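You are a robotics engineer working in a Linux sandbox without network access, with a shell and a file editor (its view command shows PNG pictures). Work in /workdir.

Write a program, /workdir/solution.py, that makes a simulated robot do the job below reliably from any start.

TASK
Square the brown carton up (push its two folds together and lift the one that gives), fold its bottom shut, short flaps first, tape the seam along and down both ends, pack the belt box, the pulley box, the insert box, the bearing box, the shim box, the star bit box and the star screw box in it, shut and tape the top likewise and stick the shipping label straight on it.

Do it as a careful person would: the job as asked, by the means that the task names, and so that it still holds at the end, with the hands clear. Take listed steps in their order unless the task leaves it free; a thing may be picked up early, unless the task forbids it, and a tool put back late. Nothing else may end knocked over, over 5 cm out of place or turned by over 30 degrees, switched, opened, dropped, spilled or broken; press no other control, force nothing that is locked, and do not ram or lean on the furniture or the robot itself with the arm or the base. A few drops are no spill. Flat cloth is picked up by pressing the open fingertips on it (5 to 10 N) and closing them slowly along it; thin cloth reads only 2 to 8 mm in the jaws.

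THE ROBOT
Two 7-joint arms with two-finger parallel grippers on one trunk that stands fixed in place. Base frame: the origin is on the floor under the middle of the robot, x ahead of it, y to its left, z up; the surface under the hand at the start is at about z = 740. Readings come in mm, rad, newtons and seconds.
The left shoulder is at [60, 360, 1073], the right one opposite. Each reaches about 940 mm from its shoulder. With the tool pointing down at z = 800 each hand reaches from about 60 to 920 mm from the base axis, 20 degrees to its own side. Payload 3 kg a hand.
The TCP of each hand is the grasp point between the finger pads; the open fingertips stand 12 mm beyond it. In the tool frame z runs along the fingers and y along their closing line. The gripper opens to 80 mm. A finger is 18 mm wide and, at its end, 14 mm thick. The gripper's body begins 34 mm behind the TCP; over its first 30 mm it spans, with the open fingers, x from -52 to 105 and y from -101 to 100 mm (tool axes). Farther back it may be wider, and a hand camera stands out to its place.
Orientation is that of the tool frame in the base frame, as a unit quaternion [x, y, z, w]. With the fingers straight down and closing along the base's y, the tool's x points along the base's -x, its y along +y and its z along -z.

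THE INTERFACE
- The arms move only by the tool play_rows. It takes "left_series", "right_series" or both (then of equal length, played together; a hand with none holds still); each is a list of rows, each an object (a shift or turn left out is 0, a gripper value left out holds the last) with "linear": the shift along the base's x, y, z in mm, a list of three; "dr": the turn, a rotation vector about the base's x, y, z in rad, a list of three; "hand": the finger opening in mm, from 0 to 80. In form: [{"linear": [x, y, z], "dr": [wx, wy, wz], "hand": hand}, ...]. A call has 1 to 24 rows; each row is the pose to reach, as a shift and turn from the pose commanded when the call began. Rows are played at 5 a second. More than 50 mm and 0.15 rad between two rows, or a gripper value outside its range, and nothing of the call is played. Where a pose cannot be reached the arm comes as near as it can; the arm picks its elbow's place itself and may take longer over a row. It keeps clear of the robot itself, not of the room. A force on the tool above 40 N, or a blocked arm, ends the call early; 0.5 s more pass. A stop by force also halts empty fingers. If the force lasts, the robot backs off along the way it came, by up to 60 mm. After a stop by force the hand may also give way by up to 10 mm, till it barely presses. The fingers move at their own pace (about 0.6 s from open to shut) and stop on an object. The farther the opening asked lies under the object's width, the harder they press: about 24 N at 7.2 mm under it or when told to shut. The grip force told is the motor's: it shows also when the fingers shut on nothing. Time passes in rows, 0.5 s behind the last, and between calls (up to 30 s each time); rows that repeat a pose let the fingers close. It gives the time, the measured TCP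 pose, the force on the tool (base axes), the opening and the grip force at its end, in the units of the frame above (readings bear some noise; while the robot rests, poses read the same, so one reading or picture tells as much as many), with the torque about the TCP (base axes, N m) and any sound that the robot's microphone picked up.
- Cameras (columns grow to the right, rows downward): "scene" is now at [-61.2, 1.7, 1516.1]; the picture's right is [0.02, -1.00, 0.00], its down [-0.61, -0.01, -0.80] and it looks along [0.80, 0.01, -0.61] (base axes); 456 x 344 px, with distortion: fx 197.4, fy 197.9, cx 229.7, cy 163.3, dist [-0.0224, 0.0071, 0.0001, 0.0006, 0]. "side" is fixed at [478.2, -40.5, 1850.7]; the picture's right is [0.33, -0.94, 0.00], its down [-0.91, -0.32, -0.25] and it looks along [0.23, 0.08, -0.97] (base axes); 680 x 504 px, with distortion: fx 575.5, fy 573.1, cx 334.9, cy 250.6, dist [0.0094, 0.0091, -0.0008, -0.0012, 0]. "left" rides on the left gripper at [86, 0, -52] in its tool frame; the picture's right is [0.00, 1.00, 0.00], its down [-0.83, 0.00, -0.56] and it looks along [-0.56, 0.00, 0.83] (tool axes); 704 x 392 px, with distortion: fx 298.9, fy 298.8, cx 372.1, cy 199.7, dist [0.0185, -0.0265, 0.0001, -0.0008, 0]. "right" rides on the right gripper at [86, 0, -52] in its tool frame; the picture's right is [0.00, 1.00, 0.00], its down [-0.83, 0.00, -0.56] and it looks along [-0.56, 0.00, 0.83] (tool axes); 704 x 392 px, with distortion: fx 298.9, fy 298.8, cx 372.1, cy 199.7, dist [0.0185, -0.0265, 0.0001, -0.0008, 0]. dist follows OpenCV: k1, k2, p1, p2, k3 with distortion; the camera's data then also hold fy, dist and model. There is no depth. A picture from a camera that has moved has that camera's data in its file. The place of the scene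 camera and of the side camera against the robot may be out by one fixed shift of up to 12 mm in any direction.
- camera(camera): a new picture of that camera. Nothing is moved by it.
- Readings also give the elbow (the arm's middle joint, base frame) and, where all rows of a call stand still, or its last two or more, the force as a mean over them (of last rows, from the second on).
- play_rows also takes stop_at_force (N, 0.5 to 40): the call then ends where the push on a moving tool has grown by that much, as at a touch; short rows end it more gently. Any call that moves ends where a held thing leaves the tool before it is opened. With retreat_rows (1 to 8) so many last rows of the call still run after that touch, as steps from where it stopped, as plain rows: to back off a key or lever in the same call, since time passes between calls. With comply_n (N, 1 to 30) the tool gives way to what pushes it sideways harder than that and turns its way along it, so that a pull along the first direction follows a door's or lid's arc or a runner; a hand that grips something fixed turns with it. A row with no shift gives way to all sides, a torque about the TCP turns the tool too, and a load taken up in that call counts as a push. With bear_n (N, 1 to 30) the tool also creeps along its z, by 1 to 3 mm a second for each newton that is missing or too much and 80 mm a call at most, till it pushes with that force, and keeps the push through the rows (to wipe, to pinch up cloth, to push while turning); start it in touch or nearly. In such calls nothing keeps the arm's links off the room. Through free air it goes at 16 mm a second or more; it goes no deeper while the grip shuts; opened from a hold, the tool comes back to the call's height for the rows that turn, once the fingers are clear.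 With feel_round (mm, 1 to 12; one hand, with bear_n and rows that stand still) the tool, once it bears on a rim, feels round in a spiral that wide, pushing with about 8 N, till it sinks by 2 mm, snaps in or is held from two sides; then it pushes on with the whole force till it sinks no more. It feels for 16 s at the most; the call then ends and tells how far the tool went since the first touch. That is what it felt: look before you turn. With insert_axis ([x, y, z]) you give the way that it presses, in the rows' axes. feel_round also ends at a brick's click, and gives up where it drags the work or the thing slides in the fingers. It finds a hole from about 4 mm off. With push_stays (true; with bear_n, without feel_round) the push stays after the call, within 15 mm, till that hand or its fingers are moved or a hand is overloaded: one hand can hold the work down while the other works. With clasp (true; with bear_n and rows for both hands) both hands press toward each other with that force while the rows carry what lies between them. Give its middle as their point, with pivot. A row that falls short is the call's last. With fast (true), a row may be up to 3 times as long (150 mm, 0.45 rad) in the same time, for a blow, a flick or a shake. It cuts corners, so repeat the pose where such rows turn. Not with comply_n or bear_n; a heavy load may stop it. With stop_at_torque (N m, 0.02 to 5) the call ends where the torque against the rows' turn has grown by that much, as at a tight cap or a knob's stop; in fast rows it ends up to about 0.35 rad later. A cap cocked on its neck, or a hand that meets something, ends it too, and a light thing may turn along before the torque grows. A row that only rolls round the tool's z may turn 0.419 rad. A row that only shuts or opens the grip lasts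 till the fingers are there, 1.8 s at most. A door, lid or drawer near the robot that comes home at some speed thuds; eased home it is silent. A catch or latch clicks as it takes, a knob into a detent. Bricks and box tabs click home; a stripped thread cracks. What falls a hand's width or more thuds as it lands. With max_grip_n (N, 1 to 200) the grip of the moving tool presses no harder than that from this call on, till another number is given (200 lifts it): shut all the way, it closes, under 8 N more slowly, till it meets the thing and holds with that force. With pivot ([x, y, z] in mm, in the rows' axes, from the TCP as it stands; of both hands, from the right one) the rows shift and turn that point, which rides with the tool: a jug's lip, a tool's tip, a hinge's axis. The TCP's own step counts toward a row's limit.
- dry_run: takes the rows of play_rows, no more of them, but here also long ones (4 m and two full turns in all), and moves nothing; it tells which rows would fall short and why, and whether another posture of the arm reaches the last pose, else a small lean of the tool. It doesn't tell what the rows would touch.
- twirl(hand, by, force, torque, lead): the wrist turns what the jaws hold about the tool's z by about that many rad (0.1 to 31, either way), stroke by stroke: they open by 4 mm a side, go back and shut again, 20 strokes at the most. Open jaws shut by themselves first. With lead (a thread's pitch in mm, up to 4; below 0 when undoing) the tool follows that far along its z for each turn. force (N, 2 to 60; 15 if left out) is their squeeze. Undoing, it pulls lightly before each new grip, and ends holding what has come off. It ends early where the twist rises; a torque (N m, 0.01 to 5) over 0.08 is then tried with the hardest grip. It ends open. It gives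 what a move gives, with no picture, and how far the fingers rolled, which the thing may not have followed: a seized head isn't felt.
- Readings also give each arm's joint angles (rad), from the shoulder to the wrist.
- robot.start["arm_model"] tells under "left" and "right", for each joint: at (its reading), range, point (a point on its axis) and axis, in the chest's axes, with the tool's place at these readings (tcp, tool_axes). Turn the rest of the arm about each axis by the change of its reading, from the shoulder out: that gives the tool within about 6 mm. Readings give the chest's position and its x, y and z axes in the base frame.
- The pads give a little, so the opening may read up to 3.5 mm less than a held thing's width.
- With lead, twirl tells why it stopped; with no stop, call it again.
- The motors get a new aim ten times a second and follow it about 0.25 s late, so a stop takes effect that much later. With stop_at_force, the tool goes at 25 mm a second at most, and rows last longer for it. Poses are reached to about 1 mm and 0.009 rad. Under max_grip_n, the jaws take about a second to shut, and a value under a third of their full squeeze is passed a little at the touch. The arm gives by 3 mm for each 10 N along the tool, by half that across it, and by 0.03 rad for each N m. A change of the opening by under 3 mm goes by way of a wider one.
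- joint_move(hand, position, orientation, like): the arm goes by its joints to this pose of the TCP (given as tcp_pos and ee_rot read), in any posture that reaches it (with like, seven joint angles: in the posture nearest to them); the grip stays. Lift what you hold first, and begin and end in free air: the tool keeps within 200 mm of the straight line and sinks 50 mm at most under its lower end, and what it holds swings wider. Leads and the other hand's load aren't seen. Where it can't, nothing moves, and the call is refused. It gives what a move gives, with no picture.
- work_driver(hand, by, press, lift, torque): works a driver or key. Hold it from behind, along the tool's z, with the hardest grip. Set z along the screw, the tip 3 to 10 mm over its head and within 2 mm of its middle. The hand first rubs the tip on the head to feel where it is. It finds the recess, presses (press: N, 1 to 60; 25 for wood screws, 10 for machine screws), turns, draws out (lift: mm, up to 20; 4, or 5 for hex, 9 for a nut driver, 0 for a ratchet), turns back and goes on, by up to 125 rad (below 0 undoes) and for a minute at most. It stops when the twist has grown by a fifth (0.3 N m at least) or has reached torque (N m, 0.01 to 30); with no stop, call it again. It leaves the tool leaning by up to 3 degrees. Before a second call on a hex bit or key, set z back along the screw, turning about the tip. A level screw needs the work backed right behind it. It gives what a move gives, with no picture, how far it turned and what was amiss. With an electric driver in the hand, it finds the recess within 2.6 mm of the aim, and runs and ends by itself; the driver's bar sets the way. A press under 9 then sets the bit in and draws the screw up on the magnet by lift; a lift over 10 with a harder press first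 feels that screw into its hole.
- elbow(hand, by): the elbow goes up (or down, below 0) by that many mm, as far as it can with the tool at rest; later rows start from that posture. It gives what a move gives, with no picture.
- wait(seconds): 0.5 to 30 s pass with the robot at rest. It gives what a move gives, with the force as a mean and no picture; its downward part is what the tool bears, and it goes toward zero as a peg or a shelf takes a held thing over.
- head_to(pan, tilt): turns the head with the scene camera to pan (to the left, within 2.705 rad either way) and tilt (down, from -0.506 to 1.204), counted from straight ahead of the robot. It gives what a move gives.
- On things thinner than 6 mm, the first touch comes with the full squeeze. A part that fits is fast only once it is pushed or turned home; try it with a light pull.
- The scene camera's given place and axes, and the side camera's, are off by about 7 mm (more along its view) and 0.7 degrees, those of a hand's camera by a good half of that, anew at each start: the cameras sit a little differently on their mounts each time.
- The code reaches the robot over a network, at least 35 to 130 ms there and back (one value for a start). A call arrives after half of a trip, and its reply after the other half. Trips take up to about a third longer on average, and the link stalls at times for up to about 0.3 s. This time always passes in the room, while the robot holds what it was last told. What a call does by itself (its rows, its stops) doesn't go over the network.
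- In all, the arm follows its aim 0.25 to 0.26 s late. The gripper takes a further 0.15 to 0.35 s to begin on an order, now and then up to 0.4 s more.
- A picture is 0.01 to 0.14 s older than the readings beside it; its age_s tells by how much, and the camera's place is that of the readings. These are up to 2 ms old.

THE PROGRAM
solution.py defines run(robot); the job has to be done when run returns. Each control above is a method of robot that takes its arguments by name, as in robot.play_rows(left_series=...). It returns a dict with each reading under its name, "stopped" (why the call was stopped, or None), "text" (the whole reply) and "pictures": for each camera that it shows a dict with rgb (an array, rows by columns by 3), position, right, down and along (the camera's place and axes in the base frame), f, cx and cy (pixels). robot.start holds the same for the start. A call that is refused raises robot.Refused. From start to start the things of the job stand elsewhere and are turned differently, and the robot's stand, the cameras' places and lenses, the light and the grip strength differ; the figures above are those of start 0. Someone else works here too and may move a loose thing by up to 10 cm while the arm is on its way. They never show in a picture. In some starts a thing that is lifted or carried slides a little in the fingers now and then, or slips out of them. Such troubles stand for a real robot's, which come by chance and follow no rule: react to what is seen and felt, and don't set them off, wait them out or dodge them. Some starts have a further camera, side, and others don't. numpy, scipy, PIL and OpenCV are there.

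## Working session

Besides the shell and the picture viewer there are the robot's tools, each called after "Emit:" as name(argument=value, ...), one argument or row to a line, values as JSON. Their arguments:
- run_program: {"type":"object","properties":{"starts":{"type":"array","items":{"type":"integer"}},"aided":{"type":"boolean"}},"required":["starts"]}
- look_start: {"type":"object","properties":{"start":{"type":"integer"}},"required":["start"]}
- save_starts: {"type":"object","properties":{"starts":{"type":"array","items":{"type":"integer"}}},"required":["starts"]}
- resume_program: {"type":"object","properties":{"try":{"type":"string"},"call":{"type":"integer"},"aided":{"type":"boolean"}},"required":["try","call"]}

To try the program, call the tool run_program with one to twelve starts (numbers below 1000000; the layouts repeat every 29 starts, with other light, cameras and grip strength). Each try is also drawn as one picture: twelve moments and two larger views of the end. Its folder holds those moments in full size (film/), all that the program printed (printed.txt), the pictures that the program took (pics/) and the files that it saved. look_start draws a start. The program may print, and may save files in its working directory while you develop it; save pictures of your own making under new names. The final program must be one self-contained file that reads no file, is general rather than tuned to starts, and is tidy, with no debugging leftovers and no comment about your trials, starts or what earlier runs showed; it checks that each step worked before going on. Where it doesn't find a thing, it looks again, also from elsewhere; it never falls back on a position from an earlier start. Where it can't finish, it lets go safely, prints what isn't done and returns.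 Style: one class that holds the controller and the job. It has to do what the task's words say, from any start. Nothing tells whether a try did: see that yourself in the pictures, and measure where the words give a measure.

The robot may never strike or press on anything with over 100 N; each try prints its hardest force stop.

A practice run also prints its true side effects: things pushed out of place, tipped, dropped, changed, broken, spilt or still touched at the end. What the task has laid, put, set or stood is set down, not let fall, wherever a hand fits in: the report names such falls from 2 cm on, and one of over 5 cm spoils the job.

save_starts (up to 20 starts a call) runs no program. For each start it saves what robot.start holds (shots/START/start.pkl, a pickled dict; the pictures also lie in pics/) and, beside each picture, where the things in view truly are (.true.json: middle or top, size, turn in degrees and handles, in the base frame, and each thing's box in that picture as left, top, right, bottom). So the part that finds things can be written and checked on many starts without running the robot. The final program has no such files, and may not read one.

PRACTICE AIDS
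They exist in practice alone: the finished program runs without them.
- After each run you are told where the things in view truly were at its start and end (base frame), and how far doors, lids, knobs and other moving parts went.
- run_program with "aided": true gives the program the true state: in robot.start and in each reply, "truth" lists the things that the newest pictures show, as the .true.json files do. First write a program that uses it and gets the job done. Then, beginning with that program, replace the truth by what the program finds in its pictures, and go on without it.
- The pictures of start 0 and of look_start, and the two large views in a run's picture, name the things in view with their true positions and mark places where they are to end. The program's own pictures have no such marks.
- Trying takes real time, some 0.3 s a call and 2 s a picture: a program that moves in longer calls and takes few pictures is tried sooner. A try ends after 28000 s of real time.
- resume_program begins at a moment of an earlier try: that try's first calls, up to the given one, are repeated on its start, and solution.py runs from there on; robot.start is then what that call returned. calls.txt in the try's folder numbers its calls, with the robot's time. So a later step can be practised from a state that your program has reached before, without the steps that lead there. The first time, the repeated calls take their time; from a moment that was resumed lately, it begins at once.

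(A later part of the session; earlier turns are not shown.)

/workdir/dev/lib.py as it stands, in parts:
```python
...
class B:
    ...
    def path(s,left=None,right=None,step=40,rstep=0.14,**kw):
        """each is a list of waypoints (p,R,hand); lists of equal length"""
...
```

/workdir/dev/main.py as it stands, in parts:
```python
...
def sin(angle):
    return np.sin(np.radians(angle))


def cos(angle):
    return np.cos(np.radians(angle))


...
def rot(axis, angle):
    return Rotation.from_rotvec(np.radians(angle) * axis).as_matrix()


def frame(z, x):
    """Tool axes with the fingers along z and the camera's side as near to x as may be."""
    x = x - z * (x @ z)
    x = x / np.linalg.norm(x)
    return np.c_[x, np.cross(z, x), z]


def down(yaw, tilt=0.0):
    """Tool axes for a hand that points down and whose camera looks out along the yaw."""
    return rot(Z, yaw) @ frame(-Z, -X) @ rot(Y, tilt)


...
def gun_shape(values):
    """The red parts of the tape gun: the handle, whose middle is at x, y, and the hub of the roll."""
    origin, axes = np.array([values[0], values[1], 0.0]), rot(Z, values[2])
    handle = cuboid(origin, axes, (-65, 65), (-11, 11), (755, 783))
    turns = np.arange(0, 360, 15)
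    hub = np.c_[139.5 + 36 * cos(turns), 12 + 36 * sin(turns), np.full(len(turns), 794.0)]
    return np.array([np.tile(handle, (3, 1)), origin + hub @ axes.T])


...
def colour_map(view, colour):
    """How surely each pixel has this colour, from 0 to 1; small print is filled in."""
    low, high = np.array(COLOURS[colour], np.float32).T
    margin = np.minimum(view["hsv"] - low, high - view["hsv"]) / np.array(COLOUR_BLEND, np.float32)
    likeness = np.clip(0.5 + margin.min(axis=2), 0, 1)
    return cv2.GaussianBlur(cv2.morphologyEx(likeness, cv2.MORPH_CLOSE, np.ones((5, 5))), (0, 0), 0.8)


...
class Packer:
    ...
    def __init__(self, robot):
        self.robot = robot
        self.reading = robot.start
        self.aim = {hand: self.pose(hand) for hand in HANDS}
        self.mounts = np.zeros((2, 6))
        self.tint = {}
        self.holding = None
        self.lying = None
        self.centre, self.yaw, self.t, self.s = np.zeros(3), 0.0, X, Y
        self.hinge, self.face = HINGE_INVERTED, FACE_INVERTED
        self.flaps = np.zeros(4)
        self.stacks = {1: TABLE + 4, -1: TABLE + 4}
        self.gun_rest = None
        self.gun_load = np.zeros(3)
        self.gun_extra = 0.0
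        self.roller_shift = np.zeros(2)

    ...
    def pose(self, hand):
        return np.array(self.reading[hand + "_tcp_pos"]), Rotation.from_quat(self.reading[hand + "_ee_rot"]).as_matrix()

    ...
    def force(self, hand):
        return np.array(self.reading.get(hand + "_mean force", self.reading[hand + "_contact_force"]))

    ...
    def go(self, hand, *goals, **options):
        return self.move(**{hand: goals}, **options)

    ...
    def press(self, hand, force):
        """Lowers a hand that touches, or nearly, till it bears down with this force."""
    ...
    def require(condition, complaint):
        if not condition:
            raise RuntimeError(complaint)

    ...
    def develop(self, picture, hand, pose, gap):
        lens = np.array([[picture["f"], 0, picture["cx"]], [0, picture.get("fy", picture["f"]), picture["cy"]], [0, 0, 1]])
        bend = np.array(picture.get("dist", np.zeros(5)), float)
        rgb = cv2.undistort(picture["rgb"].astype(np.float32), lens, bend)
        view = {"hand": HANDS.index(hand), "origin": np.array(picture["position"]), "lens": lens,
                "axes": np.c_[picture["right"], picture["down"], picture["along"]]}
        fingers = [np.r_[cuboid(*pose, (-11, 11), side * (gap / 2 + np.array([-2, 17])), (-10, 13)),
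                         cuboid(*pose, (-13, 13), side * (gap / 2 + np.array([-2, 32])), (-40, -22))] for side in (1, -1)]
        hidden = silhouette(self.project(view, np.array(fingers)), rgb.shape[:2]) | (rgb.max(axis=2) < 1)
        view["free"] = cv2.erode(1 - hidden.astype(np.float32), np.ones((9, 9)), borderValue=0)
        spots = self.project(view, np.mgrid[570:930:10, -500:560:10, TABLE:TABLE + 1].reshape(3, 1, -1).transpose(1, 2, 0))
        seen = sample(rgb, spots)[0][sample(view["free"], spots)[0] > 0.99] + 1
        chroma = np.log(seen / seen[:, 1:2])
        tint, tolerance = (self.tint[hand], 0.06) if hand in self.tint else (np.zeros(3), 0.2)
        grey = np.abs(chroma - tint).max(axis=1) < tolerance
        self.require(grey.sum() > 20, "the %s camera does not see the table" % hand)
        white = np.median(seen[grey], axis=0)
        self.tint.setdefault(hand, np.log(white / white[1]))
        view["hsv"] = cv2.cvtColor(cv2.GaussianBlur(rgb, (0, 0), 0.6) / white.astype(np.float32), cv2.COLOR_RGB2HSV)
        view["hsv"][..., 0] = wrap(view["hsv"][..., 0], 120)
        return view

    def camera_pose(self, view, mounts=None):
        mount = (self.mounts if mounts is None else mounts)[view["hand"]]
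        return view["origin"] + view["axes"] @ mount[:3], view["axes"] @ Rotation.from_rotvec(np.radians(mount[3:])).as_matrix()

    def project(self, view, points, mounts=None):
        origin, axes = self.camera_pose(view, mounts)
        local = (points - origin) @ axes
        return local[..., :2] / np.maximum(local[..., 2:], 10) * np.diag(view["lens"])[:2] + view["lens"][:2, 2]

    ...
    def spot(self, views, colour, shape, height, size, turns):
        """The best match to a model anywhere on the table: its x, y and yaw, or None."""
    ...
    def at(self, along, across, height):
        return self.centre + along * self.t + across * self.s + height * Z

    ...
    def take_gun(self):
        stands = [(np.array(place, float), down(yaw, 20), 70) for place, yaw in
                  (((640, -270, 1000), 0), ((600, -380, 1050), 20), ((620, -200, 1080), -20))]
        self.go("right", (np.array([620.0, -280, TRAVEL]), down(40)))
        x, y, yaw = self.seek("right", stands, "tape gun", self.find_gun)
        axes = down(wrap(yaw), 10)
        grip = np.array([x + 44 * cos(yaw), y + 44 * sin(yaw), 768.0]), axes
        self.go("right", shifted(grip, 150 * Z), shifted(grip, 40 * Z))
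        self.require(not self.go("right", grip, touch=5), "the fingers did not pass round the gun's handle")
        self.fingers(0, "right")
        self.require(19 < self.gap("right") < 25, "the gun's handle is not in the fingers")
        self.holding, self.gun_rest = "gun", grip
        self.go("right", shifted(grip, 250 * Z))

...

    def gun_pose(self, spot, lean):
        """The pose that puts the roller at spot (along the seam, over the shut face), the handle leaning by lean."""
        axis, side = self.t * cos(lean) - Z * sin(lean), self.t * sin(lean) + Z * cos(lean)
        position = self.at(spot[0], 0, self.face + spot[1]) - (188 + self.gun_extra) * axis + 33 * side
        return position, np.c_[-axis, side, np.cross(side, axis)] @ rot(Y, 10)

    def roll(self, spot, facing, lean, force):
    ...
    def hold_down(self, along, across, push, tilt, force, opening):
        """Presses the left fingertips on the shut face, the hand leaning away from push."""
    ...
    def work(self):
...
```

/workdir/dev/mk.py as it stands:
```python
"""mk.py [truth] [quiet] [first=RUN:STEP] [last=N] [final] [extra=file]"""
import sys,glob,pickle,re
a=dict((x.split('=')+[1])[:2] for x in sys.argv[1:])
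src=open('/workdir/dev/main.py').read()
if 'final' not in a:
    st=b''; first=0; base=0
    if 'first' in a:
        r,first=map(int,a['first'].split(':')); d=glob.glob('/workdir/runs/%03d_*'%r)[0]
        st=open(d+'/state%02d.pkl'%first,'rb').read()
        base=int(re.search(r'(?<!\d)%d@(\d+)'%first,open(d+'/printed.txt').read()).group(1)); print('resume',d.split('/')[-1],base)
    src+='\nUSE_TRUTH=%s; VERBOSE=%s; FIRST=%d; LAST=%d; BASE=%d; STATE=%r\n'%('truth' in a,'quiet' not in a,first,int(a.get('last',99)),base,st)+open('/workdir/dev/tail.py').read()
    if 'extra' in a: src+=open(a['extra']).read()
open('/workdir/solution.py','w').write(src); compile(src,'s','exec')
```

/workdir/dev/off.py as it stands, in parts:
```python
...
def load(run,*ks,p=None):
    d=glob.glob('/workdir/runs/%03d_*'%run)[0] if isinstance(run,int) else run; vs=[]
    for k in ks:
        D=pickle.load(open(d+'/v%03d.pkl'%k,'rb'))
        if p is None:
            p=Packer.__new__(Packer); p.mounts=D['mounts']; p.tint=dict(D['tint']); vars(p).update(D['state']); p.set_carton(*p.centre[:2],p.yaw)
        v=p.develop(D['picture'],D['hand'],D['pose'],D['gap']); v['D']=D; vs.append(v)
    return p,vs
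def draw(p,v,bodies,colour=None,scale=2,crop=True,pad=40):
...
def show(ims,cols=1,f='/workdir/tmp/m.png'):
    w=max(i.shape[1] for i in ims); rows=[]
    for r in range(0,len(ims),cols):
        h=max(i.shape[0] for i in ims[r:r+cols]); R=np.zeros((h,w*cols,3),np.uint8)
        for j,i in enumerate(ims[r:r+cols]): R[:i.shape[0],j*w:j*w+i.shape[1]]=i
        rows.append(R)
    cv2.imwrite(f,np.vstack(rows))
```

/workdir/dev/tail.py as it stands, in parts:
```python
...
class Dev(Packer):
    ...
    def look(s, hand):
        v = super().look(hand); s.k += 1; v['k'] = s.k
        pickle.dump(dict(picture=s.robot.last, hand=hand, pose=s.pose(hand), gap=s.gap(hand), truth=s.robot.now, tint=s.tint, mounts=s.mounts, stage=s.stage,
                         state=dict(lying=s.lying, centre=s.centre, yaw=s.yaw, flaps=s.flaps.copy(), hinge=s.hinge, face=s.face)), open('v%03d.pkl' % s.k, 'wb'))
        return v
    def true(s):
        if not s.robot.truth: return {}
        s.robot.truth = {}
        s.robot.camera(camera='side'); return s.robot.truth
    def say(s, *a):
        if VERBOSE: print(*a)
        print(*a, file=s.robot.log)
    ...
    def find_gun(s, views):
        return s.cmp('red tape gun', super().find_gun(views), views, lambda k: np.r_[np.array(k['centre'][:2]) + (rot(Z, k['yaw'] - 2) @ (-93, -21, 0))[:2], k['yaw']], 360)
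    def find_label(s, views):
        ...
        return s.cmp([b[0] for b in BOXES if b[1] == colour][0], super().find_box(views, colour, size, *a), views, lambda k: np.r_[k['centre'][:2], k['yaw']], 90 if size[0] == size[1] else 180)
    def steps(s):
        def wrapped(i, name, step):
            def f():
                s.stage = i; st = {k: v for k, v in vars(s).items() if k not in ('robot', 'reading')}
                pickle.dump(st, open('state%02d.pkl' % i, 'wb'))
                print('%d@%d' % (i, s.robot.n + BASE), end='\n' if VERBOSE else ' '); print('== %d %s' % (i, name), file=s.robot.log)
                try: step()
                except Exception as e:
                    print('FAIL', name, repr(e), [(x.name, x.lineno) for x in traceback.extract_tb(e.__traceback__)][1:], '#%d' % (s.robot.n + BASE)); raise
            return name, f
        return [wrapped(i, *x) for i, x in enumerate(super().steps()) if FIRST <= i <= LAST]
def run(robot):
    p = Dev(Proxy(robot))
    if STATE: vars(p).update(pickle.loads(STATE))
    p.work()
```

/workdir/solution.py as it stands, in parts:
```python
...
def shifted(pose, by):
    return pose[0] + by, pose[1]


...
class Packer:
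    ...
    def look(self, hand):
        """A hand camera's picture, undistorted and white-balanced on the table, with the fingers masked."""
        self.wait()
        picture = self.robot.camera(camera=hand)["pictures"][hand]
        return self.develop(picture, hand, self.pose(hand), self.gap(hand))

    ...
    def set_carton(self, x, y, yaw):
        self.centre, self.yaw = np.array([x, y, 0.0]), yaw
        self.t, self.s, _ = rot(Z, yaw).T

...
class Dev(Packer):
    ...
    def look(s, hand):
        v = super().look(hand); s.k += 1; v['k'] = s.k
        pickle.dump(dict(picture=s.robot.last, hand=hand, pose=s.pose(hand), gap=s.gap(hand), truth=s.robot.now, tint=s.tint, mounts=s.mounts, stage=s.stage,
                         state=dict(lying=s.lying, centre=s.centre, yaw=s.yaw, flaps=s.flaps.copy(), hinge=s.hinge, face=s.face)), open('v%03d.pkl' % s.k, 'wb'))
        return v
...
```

```bash
cd /workdir; python3 - <<'E'
s=open('dev/main.py').read()
s=s.replace("(-65, 65), (-11, 11), (755, 783))","(-64.5, 64.5), (-11, 11), (754, 782))").replace("139.5 + 36 * cos(turns), 12 + 36 * sin(turns)","125 + 37 * cos(turns), 27 + 37 * sin(turns)")
s=s.replace("x + 44 * cos(yaw), y + 44 * sin(yaw), 768.0","x + 51 * cos(yaw), y + 51 * sin(yaw), 768.0").replace("(188 + self.gun_extra)","(175 + self.gun_extra)")
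open('dev/main.py','w').write(s)
s=open('dev/tail.py').read()
s=s.replace("(-93, -21, 0)","(-87, -20.3, 0)")
s=s.replace("""    if STATE: vars(p).update(pickle.loads(STATE))
    p.work()""","""    if STATE: vars(p).update(pickle.loads(STATE))
    p.work()
    pickle.dump({k: v for k, v in vars(p).items() if k not in ('robot', 'reading')}, open('state%02d.pkl' % (LAST + 1), 'wb')); print('%d@%d' % (LAST + 1, p.robot.n + BASE))""")
open('dev/tail.py','w').write(s)
import pickle,numpy as np,sys
sys.path.insert(0,'dev')
from main import *
st=pickle.load(open('runs/060_start7/state03.pkl','rb')); D=[pickle.load(open('runs/060_start7/v%03d.pkl'%k,'rb')) for k in (21,22)]
st['aim']={d['hand']:d['pose'] for d in D}; st['centre']=np.array([646.5,-8.5,0]); st['yaw']=-23.5; st['t'],st['s'],_=rot(Z,-23.5).T; st['k']=22
pickle.dump(st,open('runs/060_start7/state04.pkl','wb')); open('runs/060_start7/printed.txt','a').write('4@126\n')
E
cat > dev/x1.py <<'E'
def gq(s,tag):
    s.go('right',*[s.aim['right']]*3); o=s.reading; A=np.c_[s.t,s.s,Z]; R=s.pose('right')[1]@rot(Y,-10)
    print(tag,'F',(s.force('right')-s.gun_load)@A,'Tq',np.round(np.array(o['right_torque'])@R,2).tolist(),'g%.1f'%o['right_finger_gap'],'G%.0f'%o['right_gripper_force'],[l for l in o['text'].split('\n') if 'heard' in l] or '')
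def ginhand(s):
    k=s.true().get('red tape gun')
    if k: print('   gun in hand',(np.array(k['centre'])-s.pose('right')[0])@(s.pose('right')[1]@rot(Y,-10)),k['tilt'],np.round(s.reading['right_joint angles'],2).tolist())
def seal(s):
    s.take_gun(); gq(s,'lifted'); ginhand(s)
    seam = s.hold_down(-20, 0, s.t, 30, 0, 0)
    s.go("left", (*seam(105), 70), seam(55)); s.go("left", seam(12), (*seam(9), 30), seam(0), step=6); s.press("left", 15)
    s.gun_extra=4
    s.go("right", (np.array([690, -280, s.face + 150]), down(s.yaw - 40)), s.gun_pose((165, 45), 85), s.gun_pose((145, -44), 75))
    gq(s,'free'); ginhand(s); s.gun_load=s.force('right')
    for u in (132,128,126,125,124,123,122,121,120,119,118):
        s.go('right',s.gun_pose((u,-44),75),step=4); h=[l for l in s.reading['text'].split('\n') if 'heard' in l]; gq(s,'%d %s'%(u,h))
    ginhand(s); s.robot.camera(camera='scene')
Dev.seal=seal
E
python3 dev/mk.py first=60:4 last=4 extra=dev/x1.py
```

```text
resume 060_start7 126
```

Emit:
resume_program(
  try="060_start7",
  call=126,
  aided=true,
)

```text
start 7: the program ran to its end; ended at 315 s after 45 calls; force stops 0; side effects: pk carton back bottom is still touched; pk carton front bottom is still touched; pk gun is still touched; picture: runs/061_start7/film.png
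truly, at the start (base frame, mm): brown carton middle [725.0, 130.0, 742.0], turned -90.0 degrees; belt box middle [710.0, 320.0, 754.0], turned -92.0 degrees; brown carton inside top [680.0, 130.0, 823.0], turned -90.0 degrees; pulley box middle [800.0, 310.0, 755.0], turned -86.0 degrees; insert box middle [625.0, 315.0, 751.0], turned -87.0 degrees; bearing box middle [640.0, 415.0, 754.0], turned -95.0 degrees; shim box middle [885.0, 340.0, 750.0], turned -88.0 degrees; star bit box middle [805.0, 415.0, 750.0], turned -94.0 degrees; star screw box middle [725.0, 420.0, 751.0], turned -84.0 degrees; shipping label middle [845.0, -380.0, 815.0], turned -90.0 degrees; brown carton back bottom flap middle [634.0, -30.0, 751.0], turned to 0.0 degrees (shut 90.0, open 0.0); brown carton back wall middle [725.0, -30.0, 751.0], turned to 178.0 degrees (shut 90.0, open 0.0); red tape gun middle [744.0, -241.0, 769.0], turned 2.0 degrees; brown carton back top flap middle [816.0, -30.0, 751.0], turned to 0.0 degrees (shut 90.0, open 0.0); brown carton front bottom flap middle [634.0, 130.0, 742.0], turned to 0.0 degrees (shut 90.0, open 0.0); brown carton left bottom flap middle [638.0, 160.0, 748.0], turned to 0.0 degrees (shut 90.0, open 0.0)
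truly, at the end (base frame, mm): brown carton middle [612.0, -86.0, 871.0], turned -24.0 degrees; belt box middle [710.0, 320.0, 754.0], turned -92.0 degrees; brown carton inside top [645.0, -11.0, 916.0], turned -24.0 degrees; pulley box middle [800.0, 310.0, 755.0], turned -86.0 degrees; insert box middle [625.0, 315.0, 751.0], turned -87.0 degrees; bearing box middle [640.0, 415.0, 754.0], turned -95.0 degrees; shim box middle [885.0, 340.0, 750.0], turned -88.0 degrees; star bit box middle [805.0, 415.0, 750.0], turned -94.0 degrees; star screw box middle [725.0, 420.0, 751.0], turned -84.0 degrees; shipping label middle [845.0, -380.0, 815.0], turned -90.0 degrees; brown carton left bottom flap middle [582.0, 14.0, 918.0], turned to 90.0 degrees (shut 90.0, open 0.0); brown carton front bottom flap middle [629.0, -49.0, 922.0], turned to 90.3 degrees (shut 90.0, open 0.0); brown carton back bottom flap middle [668.0, 24.0, 922.0], turned to 90.3 degrees (shut 90.0, open 0.0); red tape gun middle [773.0, -57.0, 1033.0], turned 14.0 degrees; brown carton right bottom flap middle [714.0, -40.0, 918.0], turned to 90.0 degrees (shut 90.0, open 0.0); brown carton left wall middle [546.0, 32.0, 871.0], turned to 87.6 degrees (shut 90.0, open 0.0)
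truly, parts that move: brown carton back bottom flap turns from 90 (shut) to 0 (open) degrees: 0 at the start, -42.3 to 90.3 on the way, 90.3 at the end; brown carton back wall turns from 90 (shut) to 0 (open) degrees: 178 at the start, 45 to 178 on the way, 92.3 at the end; brown carton back top flap turns from 90 (shut) to 0 (open) degrees: 0 at the start, -1 to 7.4 on the way, 2.1 at the end; brown carton front bottom flap turns from 90 (shut) to 0 (open) degrees: 0 at the start, -42.7 to 90.3 on the way, 90.3 at the end; brown carton left bottom flap turns from 90 (shut) to 0 (open) degrees: 0 at the start, -5.9 to 95.1 on the way, 90 at the end; brown carton left wall turns from 90 (shut) to 0 (open) degrees: 2 at the start, 2 to 135 on the way, 87.6 at the end; brown carton left top flap turns from 90 (shut) to 0 (open) degrees: 0 at the start, -0.7 to 0 on the way, -0.7 at the end; brown carton front top flap turns from 90 (shut) to 0 (open) degrees: 0 at the start, -0.2 to 4.4 on the way, -0.2 at the end
4@126
  red tape gun v23 [ 656.  -261.2    1.9] err [-1.   0.1 -0.1]
lifted F [-0.1  0.2 -3.9] Tq [0.08, 0.25, -0.03] g22.1 G20 
   gun in hand [-36.1  16.8   6.7] 14 [-0.41, 0.6, 0.72, 1.48, -0.35, 1.39, 0.32]
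free F [ 0.1  0.2 -4.1] Tq [0.01, -0.08, 0.15] g22.1 G20 
   gun in hand [-35.9  17.7   7.2] 104 [-0.67, 1.16, 1.28, 1.66, 1.33, 0.58, 0.36]
132 [] F [ 0.7  0.  -0. ] Tq [-0.03, -0.05, 0.02] g22.1 G20 
128 [] F [ 3.7 -0.5  0.3] Tq [-0.19, -0.05, -0.47] g22.1 G20 
126 [] F [ 3.8 -0.1 -0.5] Tq [-0.18, -0.09, -0.5] g22.1 G20 
125 [] F [ 3.6 -0.1  0.1] Tq [-0.22, -0.13, -0.51] g22.1 G20 
124 [] F [ 4.  -0.2  0.4] Tq [-0.19, -0.11, -0.5] g22.2 G20 
123 [] F [3.7 0.1 0.2] Tq [-0.23, -0.07, -0.58] g22.2 G20 
122 [] F [4.1 0.2 0. ] Tq [-0.19, -0.09, -0.55] g22.1 G20 
121 [] F [ 4.5  0.4 -0.2] Tq [-0.3, -0.08, -0.5] g22.6 G20 
120 [] F [4.5 0.2 0. ] Tq [-0.32, -0.08, -0.51] g22.4 G20 
119 [] F [4.7 0.  0.1] Tq [-0.25, -0.12, -0.5] g22.4 G20 
118 [] F [4.7 0.1 0.2] Tq [-0.27, -0.06, -0.52] g22.9 G20 
   gun in hand [-35.2  19.5   7.1] 104 [-0.71, 1.16, 1.33, 1.75, 1.4, 0.53, 0.25]
The carton is packed, taped and labelled.
5@171
```

```bash
cd /workdir; cat > dev/x1.py <<'E'
def seal(s):
    s.go('right',s.gun_pose((150,-44),75)); s.look('right'); s.go('right',s.gun_pose((165,45),85)); s.look('right')
    s.go('left',shifted(s.aim['left'],Z*30)); s.go('left',shifted(s.aim['left'],np.array([0,300,100])))
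    p0,R0=s.aim['right']
    for yaw in (-23,-15):
      for face in (925,845):
        s.set_carton(655,-12,yaw); s.face=face
        for tilt in (-15,-5,10):
            rows=[]; W=(((145,20),75),((126,-44),70),((126,0),70),((100,12),75),((0,12),70),((-100,12),50),((-120,8),30),((-126,-5),20),((-126,-44),20),((-126,-44),10),((-126,-44),0),((-126,-44),-10),((-126,-44),30),((-126,-44),55))
            for q,l in W:
                p,R=s.gun_pose(q,l); R=R@rot(Y,tilt-10); rows.append({'linear':(p-p0).tolist(),'dr':Rotation.from_matrix(R@R0.T).as_rotvec().tolist()})
            o=s.robot.r.dry_run(right_series=rows); print(yaw,face,tilt,o['text'].replace('\n',' ')[:260])
Dev.seal=seal
E
python3 dev/mk.py first=61:5 last=5 extra=dev/x1.py; sed -i 's/FIRST=5; LAST=5/FIRST=4; LAST=4/' solution.py
```

```text
resume 061_start7 171
```

Emit:
resume_program(
  try="061_start7",
  call=171,
)

```text
start 7: the program ran to its end; ended at 324 s after 20 calls; force stops 0; side effects: pk gun is still touched; picture: runs/062_start7/film.png
truly, at the start (base frame, mm): brown carton middle [725.0, 130.0, 742.0], turned -90.0 degrees; belt box middle [710.0, 320.0, 754.0], turned -92.0 degrees; brown carton inside top [680.0, 130.0, 823.0], turned -90.0 degrees; pulley box middle [800.0, 310.0, 755.0], turned -86.0 degrees; insert box middle [625.0, 315.0, 751.0], turned -87.0 degrees; bearing box middle [640.0, 415.0, 754.0], turned -95.0 degrees; shim box middle [885.0, 340.0, 750.0], turned -88.0 degrees; star bit box middle [805.0, 415.0, 750.0], turned -94.0 degrees; star screw box middle [725.0, 420.0, 751.0], turned -84.0 degrees; shipping label middle [845.0, -380.0, 815.0], turned -90.0 degrees; brown carton back bottom flap middle [634.0, -30.0, 751.0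], turned to 0.0 degrees (shut 90.0, open 0.0); brown carton back wall middle [725.0, -30.0, 751.0], turned to 178.0 degrees (shut 90.0, open 0.0); red tape gun middle [744.0, -241.0, 769.0], turned 2.0 degrees; brown carton back top flap middle [816.0, -30.0, 751.0], turned to 0.0 degrees (shut 90.0, open 0.0); brown carton front bottom flap middle [634.0, 130.0, 742.0], turned to 0.0 degrees (shut 90.0, open 0.0); brown carton left bottom flap middle [638.0, 160.0, 748.0], turned to 0.0 degrees (shut 90.0, open 0.0)
truly, at the end (base frame, mm): brown carton middle [605.0, -35.0, 871.0], turned -28.0 degrees; belt box middle [710.0, 320.0, 754.0], turned -92.0 degrees; brown carton inside top [643.0, 37.0, 916.0], turned -28.0 degrees; pulley box middle [800.0, 310.0, 755.0], turned -86.0 degrees; insert box middle [625.0, 315.0, 751.0], turned -87.0 degrees; bearing box middle [640.0, 415.0, 754.0], turned -95.0 degrees; shim box middle [885.0, 340.0, 750.0], turned -88.0 degrees; star bit box middle [805.0, 415.0, 750.0], turned -94.0 degrees; star screw box middle [725.0, 420.0, 751.0], turned -84.0 degrees; shipping label middle [845.0, -380.0, 815.0], turned -90.0 degrees; red tape gun middle [837.0, -83.0, 1114.0], turned 48.0 degrees; brown carton back bottom flap middle [671.0, 79.0, 947.0], turned to 52.2 degrees (shut 90.0, open 0.0); brown carton right bottom flap middle [709.0, 4.0, 919.0], turned to 88.7 degrees (shut 90.0, open 0.0); brown carton left bottom flap middle [582.0, 68.0, 919.0], turned to 88.7 degrees (shut 90.0, open 0.0); brown carton back wall middle [686.0, 107.0, 871.0], turned to 92.0 degrees (shut 90.0, open 0.0); brown carton front bottom flap middle [620.0, -6.0, 947.0], turned to 52.7 degrees (shut 90.0, open 0.0)
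truly, parts that move: brown carton back bottom flap turns from 90 (shut) to 0 (open) degrees: 0 at the start, 0 to 90.3 on the way, 52.2 at the end; brown carton back wall turns from 90 (shut) to 0 (open) degrees: 178 at the start, 92 to 178 on the way, 92 at the end; brown carton back top flap turns from 90 (shut) to 0 (open) degrees: 0 at the start, 0 to 0 on the way, 0 at the end; brown carton front bottom flap turns from 90 (shut) to 0 (open) degrees: 0 at the start, 0 to 90.3 on the way, 52.7 at the end; brown carton left bottom flap turns from 90 (shut) to 0 (open) degrees: 0 at the start, 0 to 90 on the way, 88.7 at the end; brown carton right bottom flap turns from 90 (shut) to 0 (open) degrees: 88.8 at the start, 88.7 to 90 on the way, 88.7 at the end; brown carton right wall turns from 90 (shut) to 0 (open) degrees: 87.7 at the start, 87.7 to 87.7 on the way, 87.7 at the end; brown carton front top flap turns from 90 (shut) to 0 (open) degrees: -0.2 at the start, -0.2 to -0.2 on the way, -0.2 at the end
4@171
-23 925 -15 right hand would fall short: row 7, 8, 9, 10, 11, 12, 13, 14 (row 7: joint 5 at its end (1 is at the shoulder); short by 24.0 mm and 0.105 rad; another posture of the arm reaches the last pose)
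-23 925 -5 every row is in reach
-23 925 10 every row is in reach
-23 845 -15 right hand would fall short: row 7, 8, 9, 10, 11, 12, 13, 14 (row 7: joint 5 at its end (1 is at the shoulder); short by 59.0 mm and 0.244 rad; another posture of the arm reaches the last pose)
-23 845 -5 every row is in reach
-23 845 10 every row is in reach
-15 925 -15 right hand would fall short: row 8 (row 8: joint 5 at its end (1 is at the shoulder); short by 5.0 mm and 0.017 rad; another posture of the arm reaches the last pose)
-15 925 -5 every row is in reach
-15 925 10 every row is in reach
-15 845 -15 every row is in reach
-15 845 -5 every row is in reach
-15 845 10 every row is in reach
The carton is packed, taped and labelled.
5@179
```

```bash
cd /workdir; python3 - <<'E'
import sys; sys.path.insert(0,'/workdir/dev')
from off import *
p,vs=load(62,24,25)
ims=[]
for v in vs:
    P,R=v['D']['pose']; A=R@rot(Y,-10+14)@np.diag([-1,1,-1.]); 
    b=(gun_shape((0,0,0))-np.array([51,0,768]))@A.T+P
    ims.append(draw(p,v,b,'red',1,False))
show(ims)
E
```

```text
(no output)
```

View /workdir/tmp/m.png

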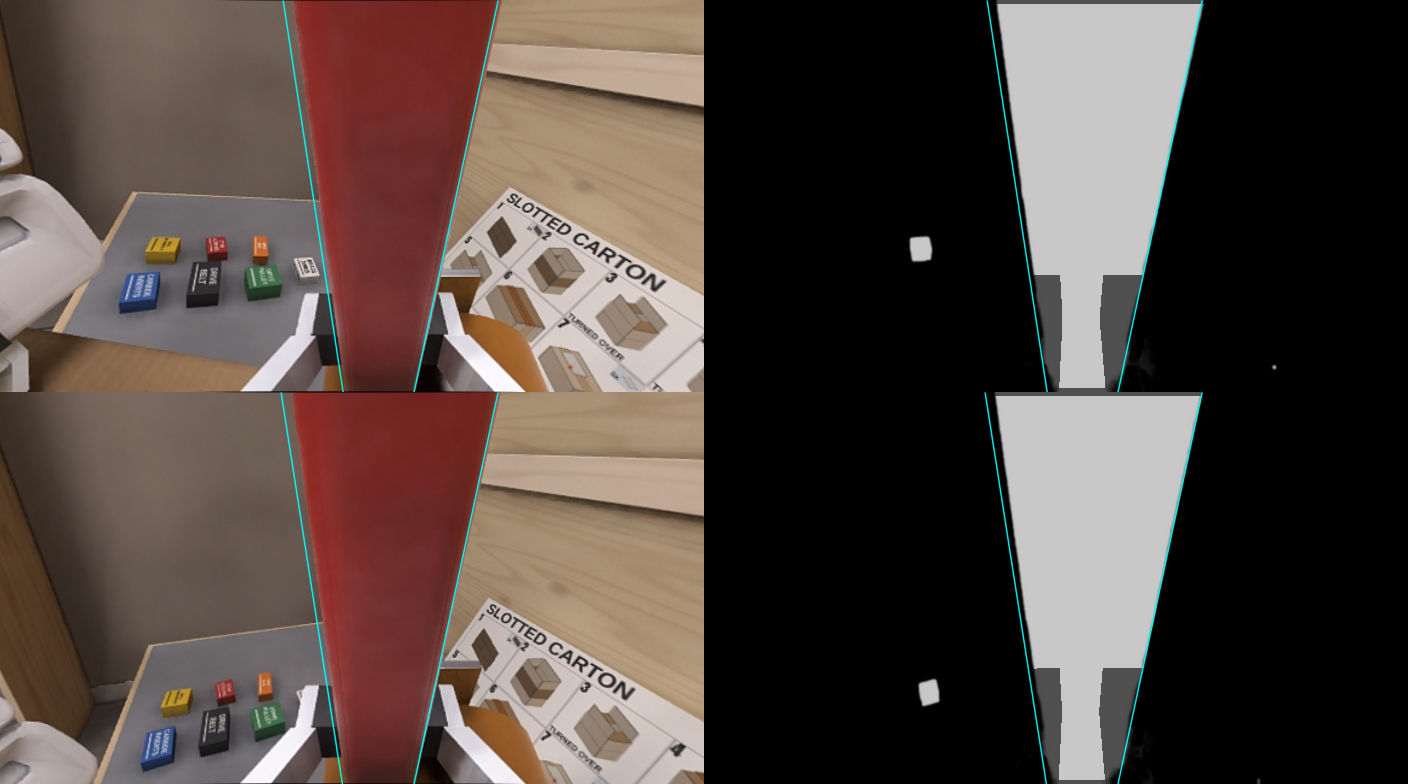

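```bash
cd /workdir; python3 - <<'E'
s=open('dev/main.py').read()
s=s.replace('''    def gun_pose(self, spot, lean):
        """The pose that puts the roller at spot (along the seam, over the shut face), the handle leaning by lean."""
        axis, side = self.t * cos(lean) - Z * sin(lean), self.t * sin(lean) + Z * cos(lean)
        position = self.at(spot[0], 0, self.face + spot[1]) - (175 + self.gun_extra) * axis + 33 * side
        return position, np.c_[-axis, side, np.cross(side, axis)] @ rot(Y, 10)
''','''    def measure_gun(self):
        """Finds how the gun sits in the fingers: the handle's two edges in the picture meet where it points."""
        view = self.look("right")
        red = colour_map(view, "red")
        column = self.project(view, self.pose("right")[0])[0].astype(int)
        rows = np.arange(20, 250, 5)
        self.require(np.median(red[rows, column]) > 0.5, "the gun's handle is not before the camera")
        planes = []
        for side in (1, -1):
            edge = np.c_[column + side * np.argmax(red[rows, column::side] < 0.5, axis=1), rows].astype(np.float32)
            dx, dy, x, y = cv2.fitLine(edge, cv2.DIST_WELSCH, 0, 0.01, 0.01).ravel()
            planes.append(view["lens"].T @ np.cross((x, y, 1), (dx, dy, 0)))
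        rear = self.pose("right")[1].T @ self.camera_pose(view)[1] @ np.cross(*planes)
        rear *= np.sign(rear[0]) / np.linalg.norm(rear)
        self.require(rear[0] > cos(25), "the gun has turned in the fingers")
        self.gun_seat = frame(np.cross(rear, Y) / np.linalg.norm(np.cross(rear, Y)), rear)

    def gun_pose(self, spot, lean):
        """The pose that puts the roller at spot (along the seam, over the shut face), the handle leaning by lean."""
        axis, side = self.t * cos(lean) - Z * sin(lean), self.t * sin(lean) + Z * cos(lean)
        position = self.at(spot[0], 0, self.face + spot[1]) - (175 + self.gun_extra) * axis + 33 * side
        return position, np.c_[-axis, side, np.cross(side, axis)] @ self.gun_seat.T
''')
s=s.replace("""        self.holding, self.gun_rest = "gun", grip
""","""        self.holding, self.gun_rest, self.gun_seat = "gun", grip, rot(Y, -10)
""")
s=s.replace("""        self.gun_rest = None
""","""        self.gun_rest, self.gun_seat = None, np.eye(3)
""")
s=s.replace("""        self.require(grey.sum() > 20, "the %s camera does not see the table" % hand)
        white = np.median(seen[grey], axis=0)
        self.tint.setdefault(hand, np.log(white / white[1]))
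""","""        if grey.sum() > 20:
            self.white[hand] = np.median(seen[grey], axis=0)
""").replace("""        tint, tolerance = (self.tint[hand], 0.06) if hand in self.tint else (np.zeros(3), 0.2)
        grey = np.abs(chroma - tint).max(axis=1) < tolerance
""","""        white = self.white.get(hand, np.full(3, 128.0))
        grey = np.abs(chroma - np.log(white / white[1])).max(axis=1) < (0.06 if hand in self.white else 0.2)
""").replace("/ white.astype(np.float32)","/ self.white.get(hand, white).astype(np.float32)").replace("self.tint = {}","self.white = {}")
open('dev/main.py','w').write(s)
s=open('dev/tail.py').read()
s=s.replace("tint=s.tint","white=dict(s.white)")
s=s.replace("    def steps(s):","""    def measure_gun(s):
        super().measure_gun(); r=s.gun_seat[:,0]; k=s.true().get('red tape gun')
        s.say('  seat droop %.1f twist %.1f'%(10-np.degrees(np.arcsin(r[2])),np.degrees(np.arcsin(r[1]))), (np.array(k['centre'])-s.pose('right')[0])@s.pose('right')[1]@s.gun_seat if k else '')
    def steps(s):""")
open('dev/tail.py','w').write(s)
s=open('dev/off.py').read()
s=s.replace("p.tint=dict(D['tint'])","p.white=dict(D['white']) if 'white' in D else {h:128*np.exp(t) for h,t in D['tint'].items()}")
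open('dev/off.py','w').write(s)
E
cat > dev/x1.py <<'E'
def gq(s,tag,pose):
    s.go('right',*[pose]*3,step=6,turn=4); o=s.reading; A=np.c_[s.t,s.s,Z]; R=s.pose('right')[1]@s.gun_seat
    print(tag,'F',(s.force('right')-s.gun_load)@A,'Tz %.2f'%(np.array(o['right_torque'])@R)[2],'g%.1f'%o['right_finger_gap'],[l[7:] for l in o['text'].split('\n') if 'heard' in l] or '')
def seal(s):
    s.take_gun(); s.measure_gun()
    seam = s.hold_down(-20, 0, s.t, 30, 0, 0)
    s.go("left", (*seam(105), 70), seam(55)); s.go("left", seam(12), (*seam(9), 30), seam(0), step=6); s.press("left", 15)
    s.gun_extra=4
    s.go("right", (np.array([690, -280, s.face + 150]), down(s.yaw - 40)), s.gun_pose((165, 45), 85), s.gun_pose((145, -44), 75))
    s.measure_gun(); s.gun_load=s.force('right')
    for u in (131,128,126.5,125.5,124.7,124,123.3,122.6,122,121,120):
        gq(s,u,s.gun_pose((u,-44),75))
        if 'rip' in s.reading['text']: break
    for z,du in ((-35,0),(-26,1),(-17,2),(-8,2.5)): gq(s,z,s.gun_pose((u+du,z),75))
    s.measure_gun()
Dev.seal=seal
E
python3 dev/mk.py first=60:4 last=4 extra=dev/x1.py
```

```text
resume 060_start7 126
```

Emit:
resume_program(
  try="060_start7",
  call=126,
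  aided=true,
)

```text
start 7: the program ran to its end; ended at 283 s after 16 calls; force stops 0; side effects: none; picture: runs/063_start7/film.png
truly, at the start (base frame, mm): brown carton middle [725.0, 130.0, 742.0], turned -90.0 degrees; belt box middle [710.0, 320.0, 754.0], turned -92.0 degrees; brown carton inside top [680.0, 130.0, 823.0], turned -90.0 degrees; pulley box middle [800.0, 310.0, 755.0], turned -86.0 degrees; insert box middle [625.0, 315.0, 751.0], turned -87.0 degrees; bearing box middle [640.0, 415.0, 754.0], turned -95.0 degrees; shim box middle [885.0, 340.0, 750.0], turned -88.0 degrees; star bit box middle [805.0, 415.0, 750.0], turned -94.0 degrees; star screw box middle [725.0, 420.0, 751.0], turned -84.0 degrees; shipping label middle [845.0, -380.0, 815.0], turned -90.0 degrees; brown carton back bottom flap middle [634.0, -30.0, 751.0], turned to 0.0 degrees (shut 90.0, open 0.0); brown carton back wall middle [725.0, -30.0, 751.0], turned to 178.0 degrees (shut 90.0, open 0.0); red tape gun middle [744.0, -241.0, 769.0], turned 2.0 degrees; brown carton back top flap middle [816.0, -30.0, 751.0], turned to 0.0 degrees (shut 90.0, open 0.0); brown carton front bottom flap middle [634.0, 130.0, 742.0], turned to 0.0 degrees (shut 90.0, open 0.0); brown carton left bottom flap middle [638.0, 160.0, 748.0], turned to 0.0 degrees (shut 90.0, open 0.0)
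truly, at the end (base frame, mm): brown carton middle [613.0, -83.0, 871.0], turned -24.0 degrees; belt box middle [710.0, 320.0, 754.0], turned -92.0 degrees; brown carton inside top [646.0, -8.0, 916.0], turned -24.0 degrees; pulley box middle [800.0, 310.0, 755.0], turned -86.0 degrees; insert box middle [625.0, 315.0, 751.0], turned -87.0 degrees; bearing box middle [640.0, 415.0, 754.0], turned -95.0 degrees; shim box middle [885.0, 340.0, 750.0], turned -88.0 degrees; star bit box middle [805.0, 415.0, 750.0], turned -94.0 degrees; star screw box middle [725.0, 420.0, 751.0], turned -84.0 degrees; shipping label middle [845.0, -380.0, 815.0], turned -90.0 degrees; brown carton back bottom flap middle [672.0, 35.0, 947.0], turned to 52.3 degrees (shut 90.0, open 0.0); brown carton front bottom flap middle [626.0, -54.0, 947.0], turned to 52.3 degrees (shut 90.0, open 0.0); brown carton right bottom flap middle [715.0, -37.0, 919.0], turned to 88.8 degrees (shut 90.0, open 0.0); brown carton left bottom flap middle [583.0, 18.0, 919.0], turned to 88.8 degrees (shut 90.0, open 0.0); brown carton back wall middle [685.0, 64.0, 871.0], turned to 92.3 degrees (shut 90.0, open 0.0); brown carton right wall middle [751.0, -55.0, 871.0], turned to 87.7 degrees (shut 90.0, open 0.0)
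truly, parts that move: brown carton back bottom flap turns from 90 (shut) to 0 (open) degrees: 0 at the start, 0 to 52.3 on the way, 52.3 at the end; brown carton back wall turns from 90 (shut) to 0 (open) degrees: 178 at the start, 92.3 to 178 on the way, 92.3 at the end; brown carton back top flap turns from 90 (shut) to 0 (open) degrees: 0 at the start, 0 to 0 on the way, 0 at the end; brown carton front bottom flap turns from 90 (shut) to 0 (open) degrees: 0 at the start, 0 to 52.3 on the way, 52.3 at the end; brown carton left bottom flap turns from 90 (shut) to 0 (open) degrees: 0 at the start, 0 to 88.8 on the way, 88.8 at the end; brown carton right bottom flap turns from 90 (shut) to 0 (open) degrees: 88.8 at the start, 88.8 to 88.8 on the way, 88.8 at the end; brown carton right wall turns from 90 (shut) to 0 (open) degrees: 87.7 at the start, 87.7 to 87.7 on the way, 87.7 at the end; brown carton front top flap turns from 90 (shut) to 0 (open) degrees: -0.2 at the start, -0.2 to -0.2 on the way, -0.2 at the end
4@126
  red tape gun v23 [ 655.8 -260.8    1.9] err [-1.2  0.5 -0.1]
FAIL the bottom's tape RuntimeError("the gun's handle is not before the camera") [('seal', 1094), ('measure_gun', 1072), ('measure_gun', 744), ('require', 275)] #136
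Stopped because the gun's handle is not before the camera. Not done: the bottom's tape.
5@142
```

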